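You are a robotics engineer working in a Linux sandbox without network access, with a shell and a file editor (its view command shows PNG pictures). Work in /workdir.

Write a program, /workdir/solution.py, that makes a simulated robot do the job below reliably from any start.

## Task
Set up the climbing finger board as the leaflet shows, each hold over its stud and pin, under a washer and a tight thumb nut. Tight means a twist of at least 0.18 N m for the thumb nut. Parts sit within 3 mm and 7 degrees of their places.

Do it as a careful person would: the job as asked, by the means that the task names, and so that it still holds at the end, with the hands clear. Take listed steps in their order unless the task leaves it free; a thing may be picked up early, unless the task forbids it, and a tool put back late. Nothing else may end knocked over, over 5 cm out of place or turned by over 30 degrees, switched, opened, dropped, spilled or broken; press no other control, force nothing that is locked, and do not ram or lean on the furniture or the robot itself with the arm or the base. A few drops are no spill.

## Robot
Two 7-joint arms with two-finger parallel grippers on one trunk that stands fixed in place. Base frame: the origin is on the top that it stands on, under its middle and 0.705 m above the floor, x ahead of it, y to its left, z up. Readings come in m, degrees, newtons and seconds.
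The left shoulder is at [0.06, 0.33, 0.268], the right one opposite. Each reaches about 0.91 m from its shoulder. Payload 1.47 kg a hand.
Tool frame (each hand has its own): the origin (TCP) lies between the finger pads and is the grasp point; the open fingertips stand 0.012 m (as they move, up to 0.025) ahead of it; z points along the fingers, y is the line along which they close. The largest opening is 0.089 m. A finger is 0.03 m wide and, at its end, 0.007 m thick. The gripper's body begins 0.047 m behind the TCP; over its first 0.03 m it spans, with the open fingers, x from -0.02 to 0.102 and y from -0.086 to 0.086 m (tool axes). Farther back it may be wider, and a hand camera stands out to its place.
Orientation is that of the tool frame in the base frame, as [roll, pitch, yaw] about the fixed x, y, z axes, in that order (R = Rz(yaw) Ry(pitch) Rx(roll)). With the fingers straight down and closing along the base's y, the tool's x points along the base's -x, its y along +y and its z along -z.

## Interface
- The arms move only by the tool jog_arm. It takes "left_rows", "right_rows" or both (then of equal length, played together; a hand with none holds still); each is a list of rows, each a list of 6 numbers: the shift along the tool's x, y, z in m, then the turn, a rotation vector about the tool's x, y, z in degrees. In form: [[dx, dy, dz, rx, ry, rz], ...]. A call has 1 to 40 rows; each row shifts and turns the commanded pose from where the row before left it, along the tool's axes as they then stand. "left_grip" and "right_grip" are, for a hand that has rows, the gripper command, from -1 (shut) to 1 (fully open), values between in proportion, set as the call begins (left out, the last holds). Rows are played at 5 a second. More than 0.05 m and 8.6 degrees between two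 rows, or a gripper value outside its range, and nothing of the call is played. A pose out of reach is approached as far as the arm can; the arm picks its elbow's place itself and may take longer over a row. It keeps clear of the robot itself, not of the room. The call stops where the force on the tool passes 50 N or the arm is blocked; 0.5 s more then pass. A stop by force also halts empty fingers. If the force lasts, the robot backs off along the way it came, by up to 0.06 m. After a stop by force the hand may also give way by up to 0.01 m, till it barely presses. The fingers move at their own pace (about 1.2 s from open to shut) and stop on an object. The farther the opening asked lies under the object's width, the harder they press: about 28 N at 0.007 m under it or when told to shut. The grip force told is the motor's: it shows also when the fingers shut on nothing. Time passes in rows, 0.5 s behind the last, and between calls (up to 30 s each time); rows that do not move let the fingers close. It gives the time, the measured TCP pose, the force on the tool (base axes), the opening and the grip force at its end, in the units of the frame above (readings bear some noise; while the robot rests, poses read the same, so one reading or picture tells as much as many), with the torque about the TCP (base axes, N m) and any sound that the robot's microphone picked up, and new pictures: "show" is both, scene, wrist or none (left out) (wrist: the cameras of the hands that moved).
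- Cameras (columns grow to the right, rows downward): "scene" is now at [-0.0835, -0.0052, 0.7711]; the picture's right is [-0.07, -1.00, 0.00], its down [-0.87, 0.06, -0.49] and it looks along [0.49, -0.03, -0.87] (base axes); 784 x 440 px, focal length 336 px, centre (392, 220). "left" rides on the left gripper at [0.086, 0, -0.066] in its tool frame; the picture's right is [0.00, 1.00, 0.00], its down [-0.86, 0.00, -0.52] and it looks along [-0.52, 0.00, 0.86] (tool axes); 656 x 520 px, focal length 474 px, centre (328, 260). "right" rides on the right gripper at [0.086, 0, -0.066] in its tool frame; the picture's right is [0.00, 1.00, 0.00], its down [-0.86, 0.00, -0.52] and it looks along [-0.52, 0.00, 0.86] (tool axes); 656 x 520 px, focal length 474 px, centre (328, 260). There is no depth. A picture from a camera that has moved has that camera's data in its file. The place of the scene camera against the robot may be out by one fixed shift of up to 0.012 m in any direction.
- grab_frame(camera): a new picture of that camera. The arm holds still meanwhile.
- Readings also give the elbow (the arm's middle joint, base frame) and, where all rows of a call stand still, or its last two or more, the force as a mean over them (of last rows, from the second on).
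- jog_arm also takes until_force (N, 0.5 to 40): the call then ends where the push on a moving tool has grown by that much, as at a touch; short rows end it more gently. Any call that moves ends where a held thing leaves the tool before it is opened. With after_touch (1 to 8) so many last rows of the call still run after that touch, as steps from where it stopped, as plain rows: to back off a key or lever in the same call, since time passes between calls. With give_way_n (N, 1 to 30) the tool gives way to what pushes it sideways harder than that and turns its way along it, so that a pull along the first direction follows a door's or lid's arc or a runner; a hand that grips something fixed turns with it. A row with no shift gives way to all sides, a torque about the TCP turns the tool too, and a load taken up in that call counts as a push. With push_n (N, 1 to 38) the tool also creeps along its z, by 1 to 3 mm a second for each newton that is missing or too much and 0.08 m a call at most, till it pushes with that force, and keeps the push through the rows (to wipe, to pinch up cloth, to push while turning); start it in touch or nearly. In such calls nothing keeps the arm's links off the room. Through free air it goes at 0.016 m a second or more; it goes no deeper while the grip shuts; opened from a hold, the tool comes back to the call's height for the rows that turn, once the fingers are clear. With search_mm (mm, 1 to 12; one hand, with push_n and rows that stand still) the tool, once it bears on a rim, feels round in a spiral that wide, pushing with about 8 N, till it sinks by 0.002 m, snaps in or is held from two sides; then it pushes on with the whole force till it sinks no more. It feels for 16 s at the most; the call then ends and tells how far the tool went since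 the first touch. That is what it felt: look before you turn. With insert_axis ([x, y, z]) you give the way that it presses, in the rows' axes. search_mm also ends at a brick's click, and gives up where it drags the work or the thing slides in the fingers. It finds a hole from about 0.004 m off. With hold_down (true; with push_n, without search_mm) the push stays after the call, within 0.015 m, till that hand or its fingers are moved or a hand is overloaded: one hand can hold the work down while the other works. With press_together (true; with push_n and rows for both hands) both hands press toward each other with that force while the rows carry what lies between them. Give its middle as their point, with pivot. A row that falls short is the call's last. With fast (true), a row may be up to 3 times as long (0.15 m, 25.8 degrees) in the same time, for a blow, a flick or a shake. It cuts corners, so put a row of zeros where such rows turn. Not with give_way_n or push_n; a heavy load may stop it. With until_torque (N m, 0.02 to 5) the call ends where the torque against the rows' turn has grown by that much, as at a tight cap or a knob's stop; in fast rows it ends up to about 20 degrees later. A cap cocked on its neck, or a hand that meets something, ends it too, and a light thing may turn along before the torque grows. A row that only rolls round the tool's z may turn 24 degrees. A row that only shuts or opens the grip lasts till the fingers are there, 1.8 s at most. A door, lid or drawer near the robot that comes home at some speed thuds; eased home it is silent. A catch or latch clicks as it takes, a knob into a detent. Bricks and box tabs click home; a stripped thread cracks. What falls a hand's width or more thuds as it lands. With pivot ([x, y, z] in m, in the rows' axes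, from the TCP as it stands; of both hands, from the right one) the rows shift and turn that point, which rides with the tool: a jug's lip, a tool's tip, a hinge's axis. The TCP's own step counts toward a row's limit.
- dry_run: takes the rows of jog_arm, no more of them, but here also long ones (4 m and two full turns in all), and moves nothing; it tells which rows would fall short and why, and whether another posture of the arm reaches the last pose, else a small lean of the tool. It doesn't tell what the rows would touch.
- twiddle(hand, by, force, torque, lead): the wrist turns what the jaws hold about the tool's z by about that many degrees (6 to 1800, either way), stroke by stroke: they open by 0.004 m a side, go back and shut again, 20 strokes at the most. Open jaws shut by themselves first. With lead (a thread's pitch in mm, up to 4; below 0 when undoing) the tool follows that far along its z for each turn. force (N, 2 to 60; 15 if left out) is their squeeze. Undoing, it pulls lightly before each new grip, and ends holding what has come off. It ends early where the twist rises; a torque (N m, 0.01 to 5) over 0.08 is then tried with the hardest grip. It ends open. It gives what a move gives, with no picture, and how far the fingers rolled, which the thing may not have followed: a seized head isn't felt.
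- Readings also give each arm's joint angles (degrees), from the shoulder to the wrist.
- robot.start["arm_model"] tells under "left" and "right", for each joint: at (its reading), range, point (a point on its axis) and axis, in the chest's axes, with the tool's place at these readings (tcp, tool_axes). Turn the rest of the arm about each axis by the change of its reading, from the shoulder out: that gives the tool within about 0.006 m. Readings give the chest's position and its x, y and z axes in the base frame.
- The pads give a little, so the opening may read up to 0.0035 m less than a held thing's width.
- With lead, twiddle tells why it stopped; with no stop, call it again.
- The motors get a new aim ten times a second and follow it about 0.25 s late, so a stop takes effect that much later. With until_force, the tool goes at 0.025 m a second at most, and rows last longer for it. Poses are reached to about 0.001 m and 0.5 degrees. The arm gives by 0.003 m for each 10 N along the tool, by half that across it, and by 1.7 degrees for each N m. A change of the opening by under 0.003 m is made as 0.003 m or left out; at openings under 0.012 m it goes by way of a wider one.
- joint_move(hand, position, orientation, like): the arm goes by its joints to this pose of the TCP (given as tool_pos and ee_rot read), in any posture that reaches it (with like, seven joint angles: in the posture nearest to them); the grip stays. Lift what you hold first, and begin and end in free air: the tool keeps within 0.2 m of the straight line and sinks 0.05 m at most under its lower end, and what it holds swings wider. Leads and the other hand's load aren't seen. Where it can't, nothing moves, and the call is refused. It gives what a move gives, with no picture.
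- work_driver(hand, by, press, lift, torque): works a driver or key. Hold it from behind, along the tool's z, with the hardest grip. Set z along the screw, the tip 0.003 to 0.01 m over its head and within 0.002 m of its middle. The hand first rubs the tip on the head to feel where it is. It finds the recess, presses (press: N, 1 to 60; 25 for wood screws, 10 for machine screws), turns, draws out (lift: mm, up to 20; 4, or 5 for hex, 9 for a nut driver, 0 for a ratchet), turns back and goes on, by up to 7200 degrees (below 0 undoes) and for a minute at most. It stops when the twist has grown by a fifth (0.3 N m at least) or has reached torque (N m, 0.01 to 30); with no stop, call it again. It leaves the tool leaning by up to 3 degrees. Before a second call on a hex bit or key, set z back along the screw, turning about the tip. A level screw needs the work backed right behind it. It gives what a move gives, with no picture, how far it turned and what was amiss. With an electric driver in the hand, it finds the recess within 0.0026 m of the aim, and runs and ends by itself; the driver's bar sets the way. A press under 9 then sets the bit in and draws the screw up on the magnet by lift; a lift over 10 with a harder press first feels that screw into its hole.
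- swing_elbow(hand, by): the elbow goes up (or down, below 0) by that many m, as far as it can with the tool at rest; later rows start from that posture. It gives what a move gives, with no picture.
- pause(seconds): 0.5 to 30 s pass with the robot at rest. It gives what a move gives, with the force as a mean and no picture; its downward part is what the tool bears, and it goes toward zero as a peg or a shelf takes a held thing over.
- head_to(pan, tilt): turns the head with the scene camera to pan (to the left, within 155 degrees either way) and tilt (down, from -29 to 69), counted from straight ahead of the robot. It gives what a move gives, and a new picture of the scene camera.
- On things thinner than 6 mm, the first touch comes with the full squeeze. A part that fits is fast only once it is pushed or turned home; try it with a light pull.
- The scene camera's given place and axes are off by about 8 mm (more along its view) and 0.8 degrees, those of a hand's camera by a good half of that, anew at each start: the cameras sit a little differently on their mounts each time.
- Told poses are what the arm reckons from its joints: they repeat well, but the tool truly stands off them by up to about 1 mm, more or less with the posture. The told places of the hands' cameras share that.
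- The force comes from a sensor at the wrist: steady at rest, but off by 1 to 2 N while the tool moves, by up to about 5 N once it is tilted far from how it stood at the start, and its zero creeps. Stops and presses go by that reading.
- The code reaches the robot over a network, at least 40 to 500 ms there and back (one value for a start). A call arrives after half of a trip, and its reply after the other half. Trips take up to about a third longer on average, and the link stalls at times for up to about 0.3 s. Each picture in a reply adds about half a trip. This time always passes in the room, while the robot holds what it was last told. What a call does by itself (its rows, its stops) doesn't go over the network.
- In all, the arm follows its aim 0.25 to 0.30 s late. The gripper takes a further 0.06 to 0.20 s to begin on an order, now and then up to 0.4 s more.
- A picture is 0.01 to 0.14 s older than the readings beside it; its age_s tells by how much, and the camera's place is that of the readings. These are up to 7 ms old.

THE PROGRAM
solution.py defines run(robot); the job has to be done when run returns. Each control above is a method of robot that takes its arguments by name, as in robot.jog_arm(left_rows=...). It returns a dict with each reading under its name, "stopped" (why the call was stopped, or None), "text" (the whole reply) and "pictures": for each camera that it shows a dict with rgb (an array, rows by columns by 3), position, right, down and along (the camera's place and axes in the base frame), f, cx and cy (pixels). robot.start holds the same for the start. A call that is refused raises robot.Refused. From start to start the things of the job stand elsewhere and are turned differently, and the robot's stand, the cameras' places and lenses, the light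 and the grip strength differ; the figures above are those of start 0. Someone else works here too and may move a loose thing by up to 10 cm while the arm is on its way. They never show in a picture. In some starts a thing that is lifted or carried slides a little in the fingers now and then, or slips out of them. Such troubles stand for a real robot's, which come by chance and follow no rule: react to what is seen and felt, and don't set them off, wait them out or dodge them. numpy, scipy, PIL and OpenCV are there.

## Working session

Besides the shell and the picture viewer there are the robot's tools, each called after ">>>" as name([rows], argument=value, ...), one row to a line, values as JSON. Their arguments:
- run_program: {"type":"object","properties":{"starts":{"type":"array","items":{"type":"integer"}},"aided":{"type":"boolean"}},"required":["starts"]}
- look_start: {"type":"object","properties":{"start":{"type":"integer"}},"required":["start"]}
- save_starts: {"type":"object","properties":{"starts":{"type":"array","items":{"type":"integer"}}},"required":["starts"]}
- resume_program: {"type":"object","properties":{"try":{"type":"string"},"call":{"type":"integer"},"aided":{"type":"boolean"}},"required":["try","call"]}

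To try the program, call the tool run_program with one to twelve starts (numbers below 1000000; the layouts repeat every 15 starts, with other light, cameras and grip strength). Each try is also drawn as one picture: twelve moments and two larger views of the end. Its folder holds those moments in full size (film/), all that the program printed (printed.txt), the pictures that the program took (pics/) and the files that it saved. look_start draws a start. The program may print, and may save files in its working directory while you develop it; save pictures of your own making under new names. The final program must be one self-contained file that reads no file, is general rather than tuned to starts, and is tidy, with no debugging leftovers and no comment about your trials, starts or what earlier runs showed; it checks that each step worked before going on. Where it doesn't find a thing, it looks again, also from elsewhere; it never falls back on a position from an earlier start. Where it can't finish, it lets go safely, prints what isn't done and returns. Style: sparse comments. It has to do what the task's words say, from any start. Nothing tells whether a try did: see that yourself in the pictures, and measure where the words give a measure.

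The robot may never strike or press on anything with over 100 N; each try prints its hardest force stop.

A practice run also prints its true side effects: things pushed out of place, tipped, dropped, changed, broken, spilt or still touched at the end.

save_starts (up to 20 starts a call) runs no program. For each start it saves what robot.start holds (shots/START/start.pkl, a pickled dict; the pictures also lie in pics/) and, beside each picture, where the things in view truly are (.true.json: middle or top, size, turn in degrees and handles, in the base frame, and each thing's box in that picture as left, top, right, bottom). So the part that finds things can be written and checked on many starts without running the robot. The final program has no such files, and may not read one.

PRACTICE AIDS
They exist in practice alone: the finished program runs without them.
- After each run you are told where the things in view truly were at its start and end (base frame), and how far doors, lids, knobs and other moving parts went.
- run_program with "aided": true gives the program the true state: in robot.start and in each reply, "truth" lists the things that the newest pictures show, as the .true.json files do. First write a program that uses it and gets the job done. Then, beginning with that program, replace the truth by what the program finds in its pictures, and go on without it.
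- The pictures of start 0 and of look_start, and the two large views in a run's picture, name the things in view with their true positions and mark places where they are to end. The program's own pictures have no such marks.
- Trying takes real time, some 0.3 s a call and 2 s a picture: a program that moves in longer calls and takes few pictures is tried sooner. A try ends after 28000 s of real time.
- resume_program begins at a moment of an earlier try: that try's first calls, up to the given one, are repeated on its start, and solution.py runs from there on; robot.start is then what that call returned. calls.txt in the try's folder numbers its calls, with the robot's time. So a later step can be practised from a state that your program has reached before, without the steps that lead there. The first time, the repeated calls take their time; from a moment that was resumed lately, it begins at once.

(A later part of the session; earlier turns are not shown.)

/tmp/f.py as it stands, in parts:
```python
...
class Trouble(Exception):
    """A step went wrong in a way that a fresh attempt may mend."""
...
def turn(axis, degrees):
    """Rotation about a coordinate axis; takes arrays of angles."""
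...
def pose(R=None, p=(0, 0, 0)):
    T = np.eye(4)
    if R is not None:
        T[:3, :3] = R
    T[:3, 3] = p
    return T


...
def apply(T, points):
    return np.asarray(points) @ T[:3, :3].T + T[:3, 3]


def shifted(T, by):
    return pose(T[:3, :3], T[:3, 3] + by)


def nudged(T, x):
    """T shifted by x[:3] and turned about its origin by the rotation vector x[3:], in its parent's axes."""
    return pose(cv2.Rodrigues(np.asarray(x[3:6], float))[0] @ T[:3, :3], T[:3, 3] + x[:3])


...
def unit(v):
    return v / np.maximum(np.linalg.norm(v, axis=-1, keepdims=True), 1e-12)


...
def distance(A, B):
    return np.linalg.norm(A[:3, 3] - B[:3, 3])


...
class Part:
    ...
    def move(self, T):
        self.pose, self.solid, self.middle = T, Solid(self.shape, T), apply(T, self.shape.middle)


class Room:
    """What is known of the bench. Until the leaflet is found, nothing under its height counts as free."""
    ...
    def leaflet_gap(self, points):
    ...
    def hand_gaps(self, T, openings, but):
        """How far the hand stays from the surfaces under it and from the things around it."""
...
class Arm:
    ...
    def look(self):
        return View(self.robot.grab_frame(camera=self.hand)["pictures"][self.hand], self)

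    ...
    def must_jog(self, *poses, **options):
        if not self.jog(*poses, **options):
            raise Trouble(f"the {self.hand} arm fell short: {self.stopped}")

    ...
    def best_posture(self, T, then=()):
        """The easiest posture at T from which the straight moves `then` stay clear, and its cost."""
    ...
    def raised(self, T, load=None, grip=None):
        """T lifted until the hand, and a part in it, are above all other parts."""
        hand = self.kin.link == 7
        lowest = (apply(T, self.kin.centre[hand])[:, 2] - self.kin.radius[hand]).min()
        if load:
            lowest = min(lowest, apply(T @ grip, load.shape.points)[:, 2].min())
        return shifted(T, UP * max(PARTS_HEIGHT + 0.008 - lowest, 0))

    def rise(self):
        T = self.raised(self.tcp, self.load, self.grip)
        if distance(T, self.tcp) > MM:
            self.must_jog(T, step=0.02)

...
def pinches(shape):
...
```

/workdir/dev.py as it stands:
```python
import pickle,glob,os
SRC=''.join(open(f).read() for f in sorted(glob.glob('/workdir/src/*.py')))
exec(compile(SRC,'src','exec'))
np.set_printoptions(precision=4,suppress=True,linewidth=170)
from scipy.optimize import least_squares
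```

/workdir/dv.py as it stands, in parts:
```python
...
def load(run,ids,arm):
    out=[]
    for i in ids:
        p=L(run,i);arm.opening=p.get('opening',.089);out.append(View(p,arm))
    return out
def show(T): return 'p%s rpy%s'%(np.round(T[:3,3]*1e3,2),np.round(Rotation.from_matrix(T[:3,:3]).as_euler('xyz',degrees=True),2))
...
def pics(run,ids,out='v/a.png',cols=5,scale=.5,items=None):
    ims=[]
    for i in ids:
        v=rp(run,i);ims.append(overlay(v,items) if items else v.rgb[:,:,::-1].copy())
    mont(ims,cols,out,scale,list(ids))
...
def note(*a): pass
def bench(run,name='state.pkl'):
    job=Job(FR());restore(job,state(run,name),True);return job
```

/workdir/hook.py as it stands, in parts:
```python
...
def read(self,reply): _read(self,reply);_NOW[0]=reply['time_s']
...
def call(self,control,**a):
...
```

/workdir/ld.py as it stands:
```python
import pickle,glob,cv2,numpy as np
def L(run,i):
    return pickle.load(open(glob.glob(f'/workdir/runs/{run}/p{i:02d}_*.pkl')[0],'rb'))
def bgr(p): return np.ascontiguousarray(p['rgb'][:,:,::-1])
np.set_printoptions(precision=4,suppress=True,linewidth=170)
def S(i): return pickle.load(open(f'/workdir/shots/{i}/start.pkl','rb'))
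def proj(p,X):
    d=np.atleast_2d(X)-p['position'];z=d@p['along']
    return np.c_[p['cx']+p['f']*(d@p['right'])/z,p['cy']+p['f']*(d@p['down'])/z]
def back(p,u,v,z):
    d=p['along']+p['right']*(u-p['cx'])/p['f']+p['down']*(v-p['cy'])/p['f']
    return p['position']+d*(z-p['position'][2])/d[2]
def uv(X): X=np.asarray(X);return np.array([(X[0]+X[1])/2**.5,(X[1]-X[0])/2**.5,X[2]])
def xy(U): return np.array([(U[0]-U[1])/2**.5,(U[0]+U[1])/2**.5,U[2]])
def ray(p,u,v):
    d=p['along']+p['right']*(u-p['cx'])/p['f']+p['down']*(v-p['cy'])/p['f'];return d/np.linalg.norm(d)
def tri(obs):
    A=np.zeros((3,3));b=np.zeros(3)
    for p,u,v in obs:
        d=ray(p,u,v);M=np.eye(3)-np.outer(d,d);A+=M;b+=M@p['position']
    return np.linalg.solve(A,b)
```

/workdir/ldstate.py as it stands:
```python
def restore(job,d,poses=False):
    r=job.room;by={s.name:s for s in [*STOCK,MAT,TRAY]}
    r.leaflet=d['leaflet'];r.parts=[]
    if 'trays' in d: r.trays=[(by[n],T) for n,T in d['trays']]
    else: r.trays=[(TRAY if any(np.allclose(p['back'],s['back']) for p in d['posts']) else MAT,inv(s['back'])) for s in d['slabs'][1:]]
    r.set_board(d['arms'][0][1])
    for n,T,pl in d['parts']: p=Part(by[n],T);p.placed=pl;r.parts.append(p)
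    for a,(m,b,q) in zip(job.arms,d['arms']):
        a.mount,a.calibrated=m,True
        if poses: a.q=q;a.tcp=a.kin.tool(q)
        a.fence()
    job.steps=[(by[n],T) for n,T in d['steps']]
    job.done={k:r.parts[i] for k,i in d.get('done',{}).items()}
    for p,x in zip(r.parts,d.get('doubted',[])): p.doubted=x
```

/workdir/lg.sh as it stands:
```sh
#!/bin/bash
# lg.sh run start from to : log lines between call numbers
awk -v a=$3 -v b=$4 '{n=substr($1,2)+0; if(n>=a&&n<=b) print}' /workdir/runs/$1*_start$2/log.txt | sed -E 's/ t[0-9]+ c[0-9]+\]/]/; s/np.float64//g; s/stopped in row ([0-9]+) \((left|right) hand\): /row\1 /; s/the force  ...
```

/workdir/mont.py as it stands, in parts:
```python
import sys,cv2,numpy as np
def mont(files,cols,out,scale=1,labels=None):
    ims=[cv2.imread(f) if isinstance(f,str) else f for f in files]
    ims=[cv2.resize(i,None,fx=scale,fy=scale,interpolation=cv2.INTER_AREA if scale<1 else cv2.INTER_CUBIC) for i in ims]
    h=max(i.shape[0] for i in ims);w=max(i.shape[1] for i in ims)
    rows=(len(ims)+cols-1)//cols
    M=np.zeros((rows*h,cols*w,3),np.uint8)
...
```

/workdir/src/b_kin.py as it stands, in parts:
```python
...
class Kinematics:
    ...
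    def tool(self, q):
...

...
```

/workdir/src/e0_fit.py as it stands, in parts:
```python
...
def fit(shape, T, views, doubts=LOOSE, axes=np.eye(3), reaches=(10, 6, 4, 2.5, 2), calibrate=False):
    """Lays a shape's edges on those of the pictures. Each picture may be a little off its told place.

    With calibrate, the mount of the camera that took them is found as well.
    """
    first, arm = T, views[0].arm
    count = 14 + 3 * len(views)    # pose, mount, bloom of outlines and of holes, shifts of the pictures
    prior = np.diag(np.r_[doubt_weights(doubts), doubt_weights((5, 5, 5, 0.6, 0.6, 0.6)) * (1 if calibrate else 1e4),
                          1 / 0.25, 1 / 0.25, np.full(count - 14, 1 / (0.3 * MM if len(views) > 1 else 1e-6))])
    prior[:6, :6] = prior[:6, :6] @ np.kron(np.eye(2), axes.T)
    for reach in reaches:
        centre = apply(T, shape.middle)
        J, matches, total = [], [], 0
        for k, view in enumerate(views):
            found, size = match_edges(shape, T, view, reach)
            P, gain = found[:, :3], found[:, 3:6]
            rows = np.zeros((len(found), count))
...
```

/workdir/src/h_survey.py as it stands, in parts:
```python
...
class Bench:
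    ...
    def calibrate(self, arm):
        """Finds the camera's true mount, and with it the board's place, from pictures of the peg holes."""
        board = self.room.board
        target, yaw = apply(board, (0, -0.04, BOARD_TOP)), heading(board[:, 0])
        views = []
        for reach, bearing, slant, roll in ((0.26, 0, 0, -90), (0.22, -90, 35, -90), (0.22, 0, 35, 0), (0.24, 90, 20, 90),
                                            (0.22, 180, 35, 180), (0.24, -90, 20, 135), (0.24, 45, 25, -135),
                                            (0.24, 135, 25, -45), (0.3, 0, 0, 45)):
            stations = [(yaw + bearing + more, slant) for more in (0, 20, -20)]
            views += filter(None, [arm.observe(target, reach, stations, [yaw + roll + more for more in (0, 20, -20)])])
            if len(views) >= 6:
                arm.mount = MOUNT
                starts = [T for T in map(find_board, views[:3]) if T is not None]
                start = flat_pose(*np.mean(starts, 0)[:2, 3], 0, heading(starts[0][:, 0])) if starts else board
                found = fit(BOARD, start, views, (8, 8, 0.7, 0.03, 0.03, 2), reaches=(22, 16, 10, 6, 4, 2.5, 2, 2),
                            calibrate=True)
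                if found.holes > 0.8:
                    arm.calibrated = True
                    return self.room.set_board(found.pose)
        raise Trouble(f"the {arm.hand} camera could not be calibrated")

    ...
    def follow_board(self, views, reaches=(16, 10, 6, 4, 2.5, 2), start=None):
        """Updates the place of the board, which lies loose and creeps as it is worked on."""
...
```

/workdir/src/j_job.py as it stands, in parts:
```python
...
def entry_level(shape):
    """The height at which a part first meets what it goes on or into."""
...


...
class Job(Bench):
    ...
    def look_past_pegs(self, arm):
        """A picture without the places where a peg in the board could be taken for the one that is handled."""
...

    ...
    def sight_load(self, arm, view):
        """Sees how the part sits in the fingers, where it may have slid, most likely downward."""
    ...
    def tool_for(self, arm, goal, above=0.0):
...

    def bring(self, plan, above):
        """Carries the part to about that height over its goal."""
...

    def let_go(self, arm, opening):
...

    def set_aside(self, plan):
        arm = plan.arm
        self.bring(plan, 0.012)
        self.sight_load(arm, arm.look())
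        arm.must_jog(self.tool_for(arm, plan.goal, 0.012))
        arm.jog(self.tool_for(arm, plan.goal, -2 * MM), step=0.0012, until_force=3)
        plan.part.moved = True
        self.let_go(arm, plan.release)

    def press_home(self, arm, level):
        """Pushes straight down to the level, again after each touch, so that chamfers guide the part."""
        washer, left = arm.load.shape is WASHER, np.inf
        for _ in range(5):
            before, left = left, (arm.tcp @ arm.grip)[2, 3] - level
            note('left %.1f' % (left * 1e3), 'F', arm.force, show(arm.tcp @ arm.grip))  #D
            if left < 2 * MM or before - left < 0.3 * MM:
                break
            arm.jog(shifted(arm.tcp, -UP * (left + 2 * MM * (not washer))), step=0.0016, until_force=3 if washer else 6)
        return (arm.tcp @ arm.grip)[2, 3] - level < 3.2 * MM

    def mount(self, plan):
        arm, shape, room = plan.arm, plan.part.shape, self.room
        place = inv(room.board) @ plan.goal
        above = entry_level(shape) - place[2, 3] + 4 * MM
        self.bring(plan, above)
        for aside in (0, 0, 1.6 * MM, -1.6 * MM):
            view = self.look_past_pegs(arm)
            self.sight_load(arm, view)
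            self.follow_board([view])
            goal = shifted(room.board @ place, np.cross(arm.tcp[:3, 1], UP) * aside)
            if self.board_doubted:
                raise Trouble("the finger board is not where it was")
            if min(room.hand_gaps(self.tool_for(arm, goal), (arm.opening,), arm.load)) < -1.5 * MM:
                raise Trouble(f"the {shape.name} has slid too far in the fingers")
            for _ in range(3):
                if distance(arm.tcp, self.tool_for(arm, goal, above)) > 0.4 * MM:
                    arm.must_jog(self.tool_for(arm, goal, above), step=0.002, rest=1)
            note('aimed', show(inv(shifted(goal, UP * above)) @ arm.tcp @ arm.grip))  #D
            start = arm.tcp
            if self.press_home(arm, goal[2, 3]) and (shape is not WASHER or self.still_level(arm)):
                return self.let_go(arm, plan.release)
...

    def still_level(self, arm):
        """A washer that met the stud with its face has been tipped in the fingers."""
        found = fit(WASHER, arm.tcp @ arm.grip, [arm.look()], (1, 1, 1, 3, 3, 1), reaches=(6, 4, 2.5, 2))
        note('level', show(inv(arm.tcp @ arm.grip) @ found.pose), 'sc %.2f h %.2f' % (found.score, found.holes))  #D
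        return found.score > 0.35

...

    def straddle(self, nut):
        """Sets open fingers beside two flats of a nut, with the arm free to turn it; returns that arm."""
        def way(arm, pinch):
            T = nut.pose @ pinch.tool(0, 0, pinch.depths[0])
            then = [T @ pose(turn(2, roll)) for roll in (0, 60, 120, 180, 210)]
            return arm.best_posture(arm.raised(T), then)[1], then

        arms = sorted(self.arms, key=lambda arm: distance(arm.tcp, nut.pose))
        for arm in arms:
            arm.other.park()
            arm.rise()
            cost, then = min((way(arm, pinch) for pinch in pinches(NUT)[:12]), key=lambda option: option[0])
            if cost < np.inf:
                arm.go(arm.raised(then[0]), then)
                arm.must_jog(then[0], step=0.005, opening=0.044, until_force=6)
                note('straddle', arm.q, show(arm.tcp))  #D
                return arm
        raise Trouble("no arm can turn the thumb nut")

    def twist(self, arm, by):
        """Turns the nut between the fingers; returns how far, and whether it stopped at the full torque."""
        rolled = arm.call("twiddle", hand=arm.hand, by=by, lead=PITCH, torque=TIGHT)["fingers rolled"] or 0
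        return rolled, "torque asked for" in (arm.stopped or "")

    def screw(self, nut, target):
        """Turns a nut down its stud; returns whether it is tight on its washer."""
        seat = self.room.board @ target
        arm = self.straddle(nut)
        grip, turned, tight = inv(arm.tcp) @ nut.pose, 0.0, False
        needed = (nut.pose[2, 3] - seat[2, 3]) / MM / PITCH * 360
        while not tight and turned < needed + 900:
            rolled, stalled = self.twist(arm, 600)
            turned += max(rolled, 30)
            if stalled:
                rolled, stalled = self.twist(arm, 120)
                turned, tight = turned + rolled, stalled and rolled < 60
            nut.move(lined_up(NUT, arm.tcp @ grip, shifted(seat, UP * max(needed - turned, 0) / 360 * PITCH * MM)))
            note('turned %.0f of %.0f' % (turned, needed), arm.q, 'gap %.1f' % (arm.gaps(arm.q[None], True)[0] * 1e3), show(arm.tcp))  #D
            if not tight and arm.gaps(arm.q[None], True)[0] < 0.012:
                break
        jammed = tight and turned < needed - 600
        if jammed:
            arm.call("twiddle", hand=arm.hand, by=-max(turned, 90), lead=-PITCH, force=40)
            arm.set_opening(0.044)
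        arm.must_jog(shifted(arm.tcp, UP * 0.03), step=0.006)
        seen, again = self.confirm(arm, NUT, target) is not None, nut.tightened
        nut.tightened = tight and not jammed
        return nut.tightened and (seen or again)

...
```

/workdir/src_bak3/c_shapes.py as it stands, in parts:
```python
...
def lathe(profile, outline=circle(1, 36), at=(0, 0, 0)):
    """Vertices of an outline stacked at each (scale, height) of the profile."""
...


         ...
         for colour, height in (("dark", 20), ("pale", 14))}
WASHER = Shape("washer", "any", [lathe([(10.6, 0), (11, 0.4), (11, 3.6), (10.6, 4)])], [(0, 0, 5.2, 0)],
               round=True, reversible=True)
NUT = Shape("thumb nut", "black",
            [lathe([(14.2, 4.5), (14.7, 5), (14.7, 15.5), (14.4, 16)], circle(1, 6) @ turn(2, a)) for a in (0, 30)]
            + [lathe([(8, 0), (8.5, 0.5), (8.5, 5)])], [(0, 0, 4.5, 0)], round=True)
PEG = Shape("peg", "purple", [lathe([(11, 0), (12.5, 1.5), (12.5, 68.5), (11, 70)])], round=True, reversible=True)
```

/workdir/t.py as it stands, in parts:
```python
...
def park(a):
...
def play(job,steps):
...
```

```bash
cd /workdir && grep -E "aimed|PLAN|in hand|left [0-9-]|TROUBLE" runs/018_start26/log.txt | awk '{n=substr($1,2)+0; if(n>500) print}' | sed -E 's/ t[0-9]+ c[0-9]+\]/]/; s/ +/ /g' | cut -c1-130; cat > solution.py <<'E'
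exec(open('/workdir/dev.py').read())
HAND='left'
def run(robot):
    room=Room();arm=Arm(robot,HAND,room)
    T0=arm.tcp.copy();F0=arm.force.copy()
    ax=np.cross(T0[:3,1],UP);ay=unit(T0[:3,1]*(1,1,0))
    loc=lambda v:np.array([v@ax,v@ay,v[2]])
    ims=[]
    def pic(): ims.append(robot.grab_frame(camera=HAND)['pictures'][HAND]['rgb'][200:440,208:448,::-1])
    pic()
    for dx,dy in ((0,0),(3,0),(1,2.2)):
        T=shifted(T0,(ax*dx+ay*dy)*MM)
        arm.play([T],step=.002,rest=2);F0=arm.force.copy()
        print('off',dx,dy,(loc(arm.tcp[:3,3]-T0[:3,3])*1e3).round(1))
        arm.play([shifted(arm.tcp,-UP*.004)],step=.001,rest=2)
        for k in range(6):
            R=arm.tcp[:3,:3]
            arm.call('jog_arm',**{HAND+'_rows':[list(R.T@(-UP*.0008))+[0,0,0],STILL,STILL,STILL]})
            print('   ',(loc(arm.tcp[:3,3]-T0[:3,3])*1e3).round(1),loc(arm.force-F0).round(1),arm.stopped)
            if arm.force[2]-F0[2]>5:break
        pic()
        arm.play([shifted(arm.tcp,UP*(T0[2,3]-arm.tcp[2,3]))],step=.003)
    for dx,dy in ((0,0),(-2,0),(4,0),(1,3)):
        T=shifted(T0,(ax*dx+ay*dy-UP*2.5)*MM)
        arm.play([T],step=.002,rest=2)
        r=arm.call('jog_arm',**{HAND+'_rows':[STILL]*3},push_n=4,search_mm=4,insert_axis=list(arm.tcp[:3,:3].T@-UP))
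        print('search',dx,dy,r['time_s'],(loc(arm.tcp[:3,3]-T0[:3,3])*1e3).round(1),loc(arm.force-F0).round(1),arm.stopped,[l for l in r['text'].splitlines() if 'first touch' in l])
        pic()
        arm.play([shifted(arm.tcp,UP*(T0[2,3]-arm.tcp[2,3]))],step=.003)
    cv2.imwrite('/workdir/v/a.png',np.vstack([np.hstack(ims[:4]),np.hstack(ims[4:])]))
E
```

```text
[502 p103] PLAN thumb nut True left cost 1.0 p[710.7 364.1 35.3] r[-180.0 -0.0 -28.3] -> p[377.7 -26.6 87.7] r[-180.0 -0.1 -30.0] 
[517 p106] in hand thumb nut [-1.94 -0.4 -1.03] [0.2 0.76 0.04] sc 0.69 h 0.91 seen 0.71 open 28.8
[517 p106] in hand thumb nut [ 1.23 -0.24 -3.87] [ 0.51 -1.14 -0.15] sc 0.80 h 0.91 seen 0.72 open 28.8
[520 p106] aimed p[0.7 -0.2 -0.2] r[0.3 -0.2 -0.3]
[520 p106] left 10.3 F [-0.5 0.2 -0.2] p[377.4 -27.2 69.5] r[0.4 -0.3 -75.1]
[521 p106] left 4.2 F [-0.5 0. 0.2] p[377.4 -27.2 63.4] r[0.4 -0.3 -75.2]
[522 p106] left 4.1 F [-0.6 0.1 0.4] p[377.5 -27.3 63.3] r[0.4 -0.3 -75.2]
[524 p107] in hand thumb nut [ 0.47 0.04 -0.16] [-0.23 -2.24 -0.1 ] sc 0.81 h 0.88 seen 0.71 open 28.8
[527 p107] aimed p[-0.7 0.1 -0.3] r[0.3 -0.0 -0.4]
[527 p107] left 10.2 F [-0.4 -0.2 0. ] p[377.3 -26.1 69.1] r[0.4 -0.1 -75.2]
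[528 p107] left -0.5 F [-1. 0. 0.5] p[377.0 -26.2 58.4] r[0.4 -0.1 -75.2]
[543 p111] PLAN thumb nut True left cost 5.4 p[820.3 196.2 30.4] r[180.0 40.0 173.5] -> p[526.7 134.9 89.7] r[180.0 40.0 -150.0] o
[586 p114] in hand thumb nut [ 0.38 -0.32 1.24] [-0.97 3.24 -0.1 ] sc 0.60 h 0.60 seen 0.67 open 28.8
[586 p114] in hand thumb nut [-0.08 -0.27 1.46] [-0.16 1.43 -0.05] sc 0.64 h 0.64 seen 0.64 open 28.8
[589 p114] aimed p[-0.3 -0.1 -0.6] r[0.2 -0.3 0.2]
[589 p114] left 9.9 F [-0.4 0.1 -0.1] p[531.4 136.7 69.4] r[0.2 -0.2 105.2]
[590 p114] left 7.0 F [-0.4 -0.1 0.5] p[531.7 136.8 66.5] r[0.2 -0.2 105.1]
[591 p114] left 7.0 F [-0.5 -0.2 0.3] p[531.6 136.7 66.5] r[0.2 -0.2 105.2]
[593 p115] in hand thumb nut [-0.28 -0.1 0.07] [-0.18 0.6 0. ] sc 0.65 h 0.65 seen 0.65 open 28.8
[594 p115] aimed p[-0.1 -0.2 -0.3] r[-0.0 0.2 0.2]
[594 p115] left 10.2 F [-0.4 -0.3 -0.3] p[531.6 136.9 69.7] r[-0.0 0.2 105.2]
[595 p115] left 7.0 F [-0.5 0. 0.6] p[531.9 137.3 66.5] r[-0.0 0.2 105.2]
[596 p115] left 7.0 F [-0.8 -0.3 0.5] p[531.6 136.8 66.5] r[-0.0 0.2 105.2]
[598 p116] in hand thumb nut [-0.23 -0.04 -0.04] [-0.85 1.88 -0.16] sc 0.63 h 0.63 seen 0.65 open 28.8
[598 p116] in hand thumb nut [ 0.08 0.03 -0.16] [-1.72 1.43 -0.41] sc 0.65 h 0.65 seen 0.66 open 28.8
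[601 p116] aimed p[0.5 0.6 -0.9] r[0.0 -0.3 -0.2]
[601 p116] left 9.6 F [-0.1 -0.3 -0.1] p[532.3 137.8 69.1] r[-0.0 -0.3 104.8]
[602 p116] left 6.9 F [-0.8 0. 0.5] p[532.6 136.6 66.5] r[0.1 0.2 104.8]
[603 p116] left 6.9 F [-0.9 0. 0.4] p[532.4 136.6 66.5] r[0.1 0.2 104.8]
[605 p117] in hand thumb nut [ 0.06 -0.07 0.04] [ 0.57 0.33 -0.18] sc 0.66 h 0.66 seen 0.65 open 28.8
[608 p117] aimed p[-0.7 0.8 -0.3] r[0.0 0.2 -0.4]
[608 p117] left 10.2 F [-0.5 0. 0. ] p[529.4 135.3 69.7] r[0.0 0.3 104.6]
[609 p117] left 5.3 F [-0.8 0. 0. ] p[529.7 135.0 64.8] r[0.1 0.3 104.6]
[610 p117] left 4.9 F [-0.8 -0.5 0.2] p[529.3 135.3 64.4] r[0.1 0.3 104.6]
[611 p117] left 4.9 F [-0.9 0. 0.4] p[529.3 135.2 64.4] r[0.0 0.3 104.6]
[612 p117] TROUBLE the thumb nut does not go home
[650 p127] PLAN peg True left cost 0.3 p[505.1 281.7 78.9] r[180.0 0.0 -93.9] -> p[439.6 69.6 76.8] r[179.9 -0.0 -90.0] open 39
[662 p130] in hand peg [ 0.16 -0.15 0.37] [ 0.1 -0.26 -0.23] sc 1.00 h 1.00 seen 0.54 open 24.8
[665 p130] aimed p[0.6 -0.1 -0.4] r[-0.1 0.1 -0.4]
[665 p130] left 23.6 F [ 0. 0.1 -0.5] p[440.5 69.7 29.1] r[-0.1 0.1 -0.2]
[666 p130] left -1.1 F [-0.9 0.3 1.7] p[440.0 70.1 4.4] r[-0.1 0.1 -0.2]
[671 p132] PLAN peg True left cost 0.8 p[578.2 455.1 78.7] r[180.0 -0.0 -94.9] -> p[443.7 8.9 76.5] r[-180.0 -0.1 -90.0] open 39
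[684 p135] in hand peg [-0.02 -0.13 0.25] [ 0. 0.14 -0.09] sc 0.91 h 0.91 seen 0.45 open 24.8
[684 p135] aimed p[0.0 -0.2 0.0] r[-0.3 -0.2 -0.1]
[684 p135] left 24.0 F [-0.1 0.1 -0.2] p[444.1 8.0 30.3] r[-0.3 -0.2 0.0]
[685 p135] left 15.8 F [-0.1 0. -0.2] p[444.1 7.9 22.1] r[-0.2 -0.2 0.0]
[686 p135] left -1.5 F [-0.8 1.1 2.6] p[443.8 8.0 4.8] r[-0.1 -0.1 -0.1]
[691 p137] PLAN peg True left cost 0.4 p[632.1 364.6 78.3] r[180.0 -0.0 -103.5] -> p[500.7 64.8 77.4] r[-180.0 -0.1 -90.0] open 39
[703 p140] in hand peg [ 0.18 -0.23 0.3 ] [-0.06 -0.02 -0.16] sc 0.99 h 0.99 seen 0.55 open 24.8
[706 p140] aimed p[-0.7 -0.0 0.2] r[0.1 0.4 0.1]
[706 p140] left 24.2 F [-0.3 0. -0.3] p[500.2 64.6 29.7] r[0.0 0.4 29.9]
[707 p140] left 16.3 F [-0.2 0.8 0.2] p[500.5 65.1 21.8] r[0.1 0.3 29.9]
[708 p140] left 16.3 F [-0.1 0.7 0.4] p[500.4 65.0 21.8] r[0.0 0.4 29.9]
[710 p141] in hand peg [-0.11 -0.02 0.18] [ 0.05 -0.33 -0.15] sc 0.99 h 0.99 seen 0.55 open 24.8
[713 p141] aimed p[-0.0 -0.2 -0.0] r[-0.1 0.4 -0.0]
[713 p141] left 24.0 F [ 0. 0. -0.5] p[500.9 65.1 29.8] r[-0.2 0.4 29.8]
[714 p141] left 16.4 F [-0.4 0.4 0.2] p[501.2 65.1 22.2] r[-0.1 0.4 29.8]
[715 p141] left 16.3 F [-0.1 0.5 0.2] p[501.2 65.1 22.1] r[-0.1 0.4 29.8]
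[717 p142] in hand peg [-0.09 0. 0.14] [ 0.12 -0.26 -0.14] sc 0.99 h 0.99 seen 0.54 open 24.8
[718 p142] aimed p[-0.0 0.2 -0.3] r[0.0 -0.1 -0.2]
[718 p142] left 23.7 F [ 0.1 0.1 -0.3] p[500.3 66.8 29.7] r[-0.0 -0.1 29.7]
[719 p142] left -0.9 F [-0.1 -0.1 1.2] p[501.1 66.5 5.1] r[-0.0 -0.1 29.7]
```

>>> resume_program(try="018_start26", call=250)

```text
start 26: the program ran to its end; ended at 550 s after 45 calls; force stops 0; side effects: fb washer0 is still touched; picture: runs/021_start26/film.png
truly, at the start (base frame, m): red climbing hold middle [0.235, -0.106, 0.02], turned 103.0 degrees; thick washer middle [0.683, 0.148, 0.018], turned 45.0 degrees; blue climbing hold middle [0.268, -0.311, 0.02], turned 97.0 degrees; thick washer middle [0.724, 0.19, 0.018], turned 45.0 degrees; thick washer middle [0.765, 0.231, 0.018], turned 45.0 degrees; thick washer middle [0.806, 0.272, 0.018], turned 45.0 degrees; dark finger rung middle [0.126, -0.045, 0.019], turned 146.0 degrees; climbing peg middle [0.578, 0.455, 0.044], turned -28.0 degrees; climbing peg middle [0.632, 0.365, 0.044], turned -104.0 degrees; climbing peg middle [0.505, 0.281, 0.044], turned 4.0 degrees; thumb nut middle [0.682, 0.302, 0.017], turned 93.0 degrees; thumb nut middle [0.631, 0.156, 0.017], turned 128.0 degrees; thumb nut middle [0.711, 0.364, 0.017], turned -18.0 degrees; thumb nut middle [0.824, 0.196, 0.008], turned 94.0 degrees; finger board leaflet middle [0.239, 0.27, 0.133], turned 45.0 degrees; finger board middle [0.416, 0.093, 0.033], turned 45.0 degrees
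truly, at the end (base frame, m): red climbing hold middle [0.295, 0.055, 0.037], turned 47.0 degrees; thick washer middle [0.301, 0.048, 0.077], turned 23.0 degrees; blue climbing hold middle [0.451, 0.206, 0.037], turned 136.0 degrees; yellow climbing hold middle [0.382, -0.022, 0.037], turned -45.0 degrees; green climbing hold middle [0.533, 0.133, 0.037], turned -132.0 degrees; dark finger rung middle [0.36, 0.148, 0.036], turned -135.0 degrees; pale finger rung middle [0.397, 0.112, 0.033], turned -135.0 degrees; climbing peg middle [0.632, 0.365, 0.044], turned -104.0 degrees; climbing peg middle [0.505, 0.281, 0.044], turned 4.0 degrees; thumb nut middle [0.632, 0.156, 0.017], turned 128.0 degrees; finger board middle [0.415, 0.093, 0.033], turned 45.0 degrees; finger board leaflet middle [0.239, 0.27, 0.133], turned 45.0 degrees; climbing hold board middle [0.211, -0.147, 0.005], turned 45.0 degrees; glassware board middle [0.442, 0.152, -0.192], turned 45.0 degrees; fixings board middle [0.656, 0.298, 0.012], turned 45.0 degrees
off 0 0 [-0.1 -0.6  0.4]
    [-0.3 -0.9 -4.4] [0.1 0.1 0.5] None
    [-0.3 -0.7 -4.5] [ 1.2 -0.5  3.1] None
    [-0.2 -0.7 -4.6] [ 1.  -0.2  3. ] None
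    [-0.2 -0.5 -5.3] [ 1.2 -0.3  4.2] None
    [-0.1  0.  -5.8] [ 1.5 -0.3  4.4] None
    [ 0.  0. -7.] [2.7 0.4 4.6] None
off 3 0 [2.8 0.1 0.3]
    [ 2.3  0.5 -3.7] [-1.1 -0.9  2.6] None
    [ 1.8  0.5 -4.8] [-2.5  0.1  2.4] None
    [ 1.9  0.4 -4.9] [-2.7  0.2  2.5] None
    [ 2.   0.3 -5.3] [-3.6 -0.2  3.6] None
    [ 2.1  0.3 -5.8] [-3.3 -0.4  3.8] None
    [ 2.   0.6 -8.7] [-3.7 -1.1  0.9] None
off 1 2.2 [ 1.2  2.  -0.8]
    [ 0.9  1.8 -5.2] [-0.2 -0.1  0.4] None
    [ 0.7  1.7 -5.5] [-0.2 -0.8  2.5] None
    [ 0.8  1.6 -5.6] [ 0.3 -1.2  3.7] None
    [ 0.8  1.5 -5.7] [ 1.1 -2.1  6.3] None
search 0 0 513.3 [  1.1  -0.1 -17.8] [ 1.1 -1.   5.7] stopped in row 3 (left hand): it sank and bears again, or is held from two sides; the commanded pose is now the measured one ['the left tool went since the first touch: [-0.0007, 0.0005, -0.0118]']
search -2 0 528.6 [ -0.   -0.1 -10.5] [-0.   0.2  0.7] stopped in row 3 (left hand): it sank and bears again, or is held from two sides; the commanded pose is now the measured one ['the left tool went since the first touch: [-0.0022, 0.0014, -0.0047]']
search 4 0 538.4 [ 6.7 -0.6 -8.2] [-0.5 -0.4  1.5] stopped in row 3 (left hand): it sank and bears again, or is held from two sides; the commanded pose is now the measured one ['the left tool went since the first touch: [-0.0026, 0.0023, -0.006]']
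search 1 3 547.7 [  2.2   0.8 -17.6] [ 0.2 -0.3  1.2] stopped in row 3 (left hand): it sank and bears again, or is held from two sides; the commanded pose is now the measured one ['the left tool went since the first touch: [-0.0002, 0.0022, -0.0093]']
```

View /workdir/v/a.png

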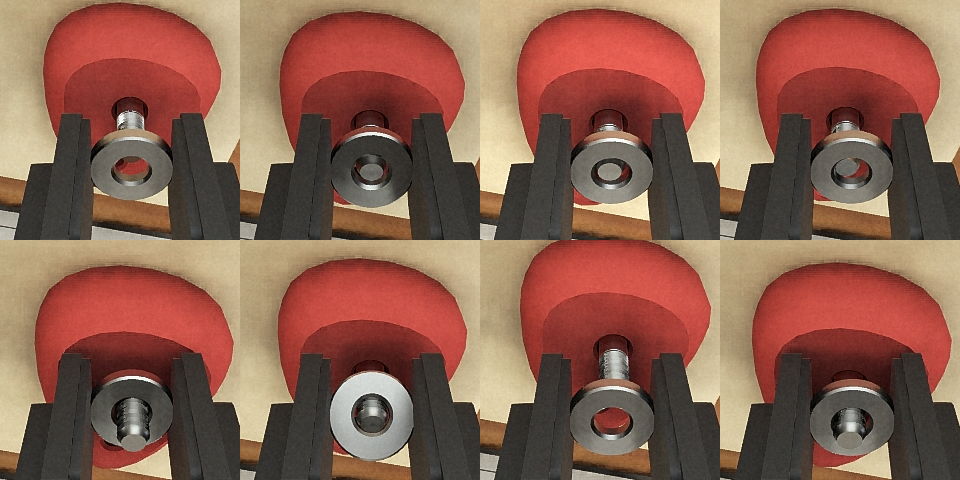

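```bash
cd /workdir && python - <<'E'
def sub(f,a,b):
    s=open(f).read();assert s.count(a)==1,(f,a,s.count(a));open(f,'w').write(s.replace(a,b))
def between(f,a,b,new):
    s=open(f).read();i=s.index(a);j=s.index(b,i);open(f,'w').write(s[:i]+new+s[j:])
J='src/j_job.py'
between(J,"    def set_aside(self, plan):","    def still_level(",'''    def set_aside(self, plan):
        arm = plan.arm
        self.bring(plan, 0.012)
        self.sight_load(arm, arm.look())
        arm.jog(self.tool_for(arm, plan.goal, 0.012), until_force=4)
        arm.jog(self.tool_for(arm, plan.goal, -2 * MM), step=0.0012, until_force=3)
        plan.part.moved = True
        self.let_go(arm, plan.release)

    def feel_way(self, arm, free_force, free_torque):
        """Leans lightly on what the part has met and yields to the push of the chamfers. Returns whether it sank."""
        shape, top, square = arm.load.shape, arm.tcp[2, 3], 0
        firm = 2 if shape is WASHER else 3.5
        for _ in range(14):
            push, lever = arm.force - free_force, apply(arm.tcp @ arm.grip, shape.middle) - arm.tcp[:3, 3]
            sideways = np.linalg.norm(push[:2])
            twist = 0 if shape.round else (arm.torque - free_torque - np.cross(lever, push))[2]
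            note('feel', push, 'tw %.3f' % twist, (arm.tcp @ arm.grip)[:3, 3] * 1e3)  #D
            if top - arm.tcp[2, 3] > 2.5 * MM and push[2] < firm:
                return True
            square += push[2] > firm and sideways < 0.2 * push[2] and abs(twist) < 0.02
            if square > 2:
                break
            shift = np.r_[push[:2] * min(0.5, 0.8 / (sideways + 0.01)), np.clip(0.5 * (push[2] - 1.5 * firm), -0.8, 1)]
            spin = np.radians(np.clip(8 * twist, -0.7, 0.7)) * UP
            arm.play([nudged(arm.tcp, np.r_[shift * MM - np.cross(spin, lever), spin])], rest=3)
        return False

    def press_home(self, arm, level):
        """Pushes the part straight down to the level, feeling its way in where it catches."""
        washer = arm.load.shape is WASHER
        arm.play([], rest=3)
        free, left = (arm.force, arm.torque), lambda: (arm.tcp @ arm.grip)[2, 3] - level
        for _ in range(4):
            arm.jog(shifted(arm.tcp, -UP * (left() + 2 * MM * (not washer))), step=0.0016,
                    until_force=2.5 if washer else 5)
            note('left %.1f' % (left() * 1e3), 'F', arm.force, show(arm.tcp @ arm.grip))  #D
            if left() < 2 * MM or not self.feel_way(arm, *free):
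                break
        return left() < 3.2 * MM

    def mount(self, plan):
        arm, shape, room = plan.arm, plan.part.shape, self.room
        place = inv(room.board) @ plan.goal
        above = entry_level(shape) - apply(place, shape.points)[:, 2].min() + 4 * MM
        self.bring(plan, above)
        for ahead, aside in ((0, 0), (2.2, 0), (-2.2, 0), (0, 0), (0, 2.2), (0, -2.2), (4.2, 0), (-4.2, 0)):
            view = self.look_past_pegs(arm)
            self.sight_load(arm, view)
            self.follow_board([view])
            across = unit(arm.tcp[:3, 1] * (1, 1, 0))
            goal = shifted(room.board @ place, (np.cross(across, UP) * ahead + across * aside) * MM)
            if self.board_doubted:
                raise Trouble("the finger board is not where it was")
            if min(room.hand_gaps(self.tool_for(arm, room.board @ place), (arm.opening,), arm.load)) < -1.5 * MM:
                raise Trouble(f"the {shape.name} has slid too far in the fingers")
            for _ in range(2):
                if distance(arm.tcp, self.tool_for(arm, goal, above)) > 0.5 * MM:
                    arm.play([self.tool_for(arm, goal, above)], step=0.002, rest=1, until_force=6)
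            note('aimed', show(inv(shifted(goal, UP * above)) @ arm.tcp @ arm.grip))  #D
            start = arm.tcp
            if self.press_home(arm, goal[2, 3]) and (shape is not WASHER or self.still_level(arm)):
                return self.let_go(arm, plan.release)
            arm.must_jog(shifted(arm.tcp, UP * (start[2, 3] - arm.tcp[2, 3])), step=0.004)
        raise Trouble(f"the {shape.name} does not go home")

''')
between(J,"    def straddle(self, nut):","    def twist(",'''    def straddle(self, nut, target):
        """Sets open fingers beside two flats of a nut, with the arm free to turn it; returns that arm.

        The elbow wanders while the wrist turns, so the arm that stands farther from the leaflet comes first.
        """
        def way(arm, pinch):
            T = nut.pose @ pinch.tool(0, 0, pinch.depths[0])
            then = [T @ pose(turn(2, roll)) for roll in (0, 60, 120, 180, 210)]
            return arm.best_posture(arm.raised(T), then)[1], then

        for arm in sorted(self.arms, key=lambda arm: -self.room.leaflet_gap(arm.kin.shoulder)):
            arm.other.park()
            arm.rise()
            cost, then = min((way(arm, pinch) for pinch in pinches(NUT)[:12]), key=lambda option: option[0])
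            if cost < np.inf:
                arm.go(arm.raised(then[0]), then)
                self.follow_board([arm.look()])
                off = ((self.room.board @ target)[:3, 3] - nut.pose[:3, 3]) * (1, 1, 0)
                nut.move(shifted(nut.pose, off))
                arm.must_jog(shifted(then[0], off), step=0.005, opening=0.044, until_force=6)
                note('straddle', arm.hand, arm.q, show(arm.tcp), off * 1e3)  #D
                return arm
        raise Trouble("no arm can turn the thumb nut")

''')
sub(J,"""        seat = self.room.board @ target
        arm = self.straddle(nut)
""","""        arm = self.straddle(nut, target)
        seat = self.room.board @ target
""")
C='src/c_shapes.py'
sub(C,"lathe([(10.6, 0), (11, 0.4), (11, 3.6), (10.6, 4)])], [(0, 0, 5.2, 0)]","lathe([(10.45, 0), (10.87, 0.4), (10.87, 3.6), (10.45, 4)])], [(0, 0, 5.15, 0)]")
sub(C,"lathe([(11, 0), (12.5, 1.5), (12.5, 68.5), (11, 70)])","lathe([(10.9, 0), (12.4, 1.5), (12.4, 68.5), (10.9, 70)])")
sub('src/e0_fit.py',"1 / 0.25, 1 / 0.25, np.full","1 / 0.55, 1 / 0.55, np.full")
sub('src/h_survey.py',"(8, 8, 0.7, 0.03, 0.03, 2)","(8, 8, 0.35, 0.03, 0.03, 2)")
E
grep -E "TROUBLE|SLIP|RECOVER|leant|PLAN|look_around|seen_at|REFUSED" runs/018_start34/log.txt | awk '{n=substr($1,2)+0; if(n>380) print}' | sed -E 's/ t[0-9]+ c[0-9]+\]/]/; s/ +/ /g' | cut -c1-200; ./lg.sh 018 34 440 470 170 | grep -v -E "hemmed|swing_elbow"
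```

```text
[431 p83] TROUBLE the washer does not go home
[443 p86] look_around [0.53 0.14 0.06] 3 [] 16
[443 p86] board p[415.7 93.0 0.5] r[-0.0 0.0 44.8] sc 0.88 seen 0.77
[443 p86] look_around [0.53 0.14 0.06] 3 [] 16
```

```bash
cd /workdir && ./lg.sh 018 34 370 445 170 | grep -v -E "hemmed|swing_elbow|TOUCH"; python - <<'E'
from dv import *
job=bench('018_start34')
for p in job.room.parts: print(p.shape.name,show(p.pose),p.placed,p.doubted)
pics('018_start34',range(78,86),cols=4,scale=.7)
E
```

```text
[370 p78] track washer p[804.8 271.2 15.5] r[-0.0 -0.0 -9.9] sc 0.93 h 0.99 seen 1.00 last 0.93 moved 0.4 turn 1.4
[381 p79] track washer p[804.7 271.1 15.1] r[-0.0 -0.0 -10.4] sc 0.76 h 0.82 seen 1.00 last 0.71 moved 0.4 turn 0.5
[388 p79] closed 21.7 of 22.0 F [0.2 0.2 0.2] p[-0.1 0.5 0.6] r[0.1 -0.3 -0.2]
[392 p79] lifted [ 0.1 -0.1 -0.4]
[405 p80] in hand washer [ 0.01 -0.02 -0.09] [ 0.1 2.19 -0.01] sc 0.60 h 0.62 seen 0.76 open 21.7
[405 p80] in hand washer [ 1.42 -0.09 -1.57] [0.47 5.73 0.02] sc 0.73 h 0.56 seen 0.77 open 21.7
[405 p80] board p[415.3 93.7 0.9] r[0.0 -0.0 44.9] sc 0.85 seen 0.18
[408 p80] aimed p[0.5 -0.4 -0.4] r[-0.1 -0.0 0.1]
[408 p80] left 14.2 F [ 0.1 -0.1 0. ] p[530.5 136.8 70.5] r[-0.1 -0.0 0.0]
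[409 p80] left 6.8 F [0.2 0.1 0.4] p[530.5 136.9 63.1] r[-0.1 -0.0 0.0]
[410 p80] left 6.5 F [ 0.2 0.1 -0.1] p[530.3 136.9 62.8] r[-0.1 0.1 0.0]
[412 p81] in hand washer [ 0.1 -0. -0.18] [-0.05 -4.89 -0.02] sc 0.70 h 0.52 seen 0.77 open 21.7
[412 p81] in hand washer [ 0.69 0. -1.14] [-0.18 -8.22 0.03] sc 0.75 h 0.68 seen 0.77 open 21.7
[412 p81] board p[415.3 93.3 1.0] r[0.0 -0.0 44.9] sc 0.83 seen 0.22
[415 p81] aimed p[-0.7 0.1 -0.1] r[-0.3 0.0 0.3]
[415 p81] left 14.5 F [0.3 0. 0. ] p[529.2 137.1 70.9] r[-0.3 -0.0 0.3]
[416 p81] left 5.3 F [0.2 0.2 0.3] p[529.4 136.2 61.7] r[-0.4 -0.0 0.2]
[417 p81] left 5.4 F [0.2 0.1 0.6] p[529.6 136.8 61.8] r[-0.4 -0.0 0.2]
[419 p82] in hand washer [ 0.16 -0.01 -0.13] [-0.16 0.51 0.02] sc 0.71 h 0.53 seen 0.78 open 21.7
[419 p82] in hand washer [ 0.42 -0.01 -0.67] [-0.3 -0.95 0.02] sc 0.76 h 0.62 seen 0.77 open 21.7
[419 p82] board p[415.5 93.3 0.8] r[0.0 -0.0 44.9] sc 0.89 seen 0.17
[420 p82] aimed p[-0.4 0.3 0.1] r[0.4 0.4 0.3]
[420 p82] left 14.6 F [ 0.3 0.2 -0.3] p[528.1 137.3 70.9] r[0.4 0.4 0.3]
[421 p82] left 3.7 F [0.1 0.2 0.1] p[528.2 137.0 60.0] r[0.4 0.4 0.3]
[422 p82] left 3.6 F [-0.1 0.1 0.3] p[528.1 137.1 59.9] r[0.4 0.4 0.3]
[424 p83] in hand washer [ 0.02 0.02 -0.02] [-0.19 -0.42 0.01] sc 0.80 h 0.68 seen 0.77 open 21.7
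[424 p83] board p[415.4 93.3 0.8] r[0.0 -0.0 44.9] sc 0.88 seen 0.17
[426 p83] aimed p[0.3 -0.0 -0.0] r[0.3 0.1 0.3]
[426 p83] left 14.5 F [ 0. 0.1 -0.1] p[531.9 136.9 70.8] r[0.3 0.1 0.3]
[427 p83] left 4.7 F [-0.1 0.1 0.3] p[532.3 136.1 61.0] r[0.3 0.2 0.3]
[428 p83] left 4.4 F [0.5 0.1 0.1] p[531.6 136.9 60.7] r[0.3 0.2 0.3]
[429 p83] left 3.9 F [0.2 0. 0.1] p[531.8 136.7 60.2] r[0.3 0.2 0.3]
[430 p83] left 3.9 F [0.3 0.2 0.4] p[532.0 136.7 60.2] r[0.3 0.2 0.3]
[431 p83] TROUBLE the washer does not go home
[443 p86] board p[415.7 93.0 0.5] r[-0.0 0.0 44.8] sc 0.88 seen 0.77
[443 p86] look_around [0.53 0.14 0.06] 3 [] 16
dark rung p[360.66 148.34  26.42] rpy[-0.04  0.02 44.85] True False
pale rung p[397.34 111.48  26.46] rpy[-0.04  0.02 44.85] True False
red hold p[301.01  49.51  26.47] rpy[  0.02   0.04 134.85] True False
blue hold p[456.29 211.03  26.4 ] rpy[   0.04   -0.02 -135.15] True False
yellow hold p[377.17 -27.06  26.55] rpy[-0.04  0.02 44.85] True False
green hold p[530.34 136.58  26.48] rpy[ -0.02  -0.04 -45.15] True False
washer p[456.28 211.04  48.4 ] rpy[-0.04  0.02 44.86] True False
washer p[377.17 -27.05  48.55] rpy[-0.04  0.02 46.52] True False
washer p[301.    49.52  48.47] rpy[-0.04  0.02 46.3 ] True False
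washer p[587.58 163.25   0.  ] rpy[  0.     0.   -36.56] False False
thumb nut p[605.12 455.62   9.77] rpy[  0.     0.   113.86] False False
thumb nut p[685.14 213.52   8.82] rpy[ 0.    0.   16.63] False False
thumb nut p[754.99 145.07   1.88] rpy[ -11.86    6.72 -107.33] False False
peg p[699.9  283.33   8.91] rpy[-0.   -0.    7.15] False False
peg p[610.05 272.89   9.37] rpy[ -0.    -0.   -16.68] False False
peg p[492.42 329.61  10.11] rpy[ -0.    -0.   -11.55] False False
```

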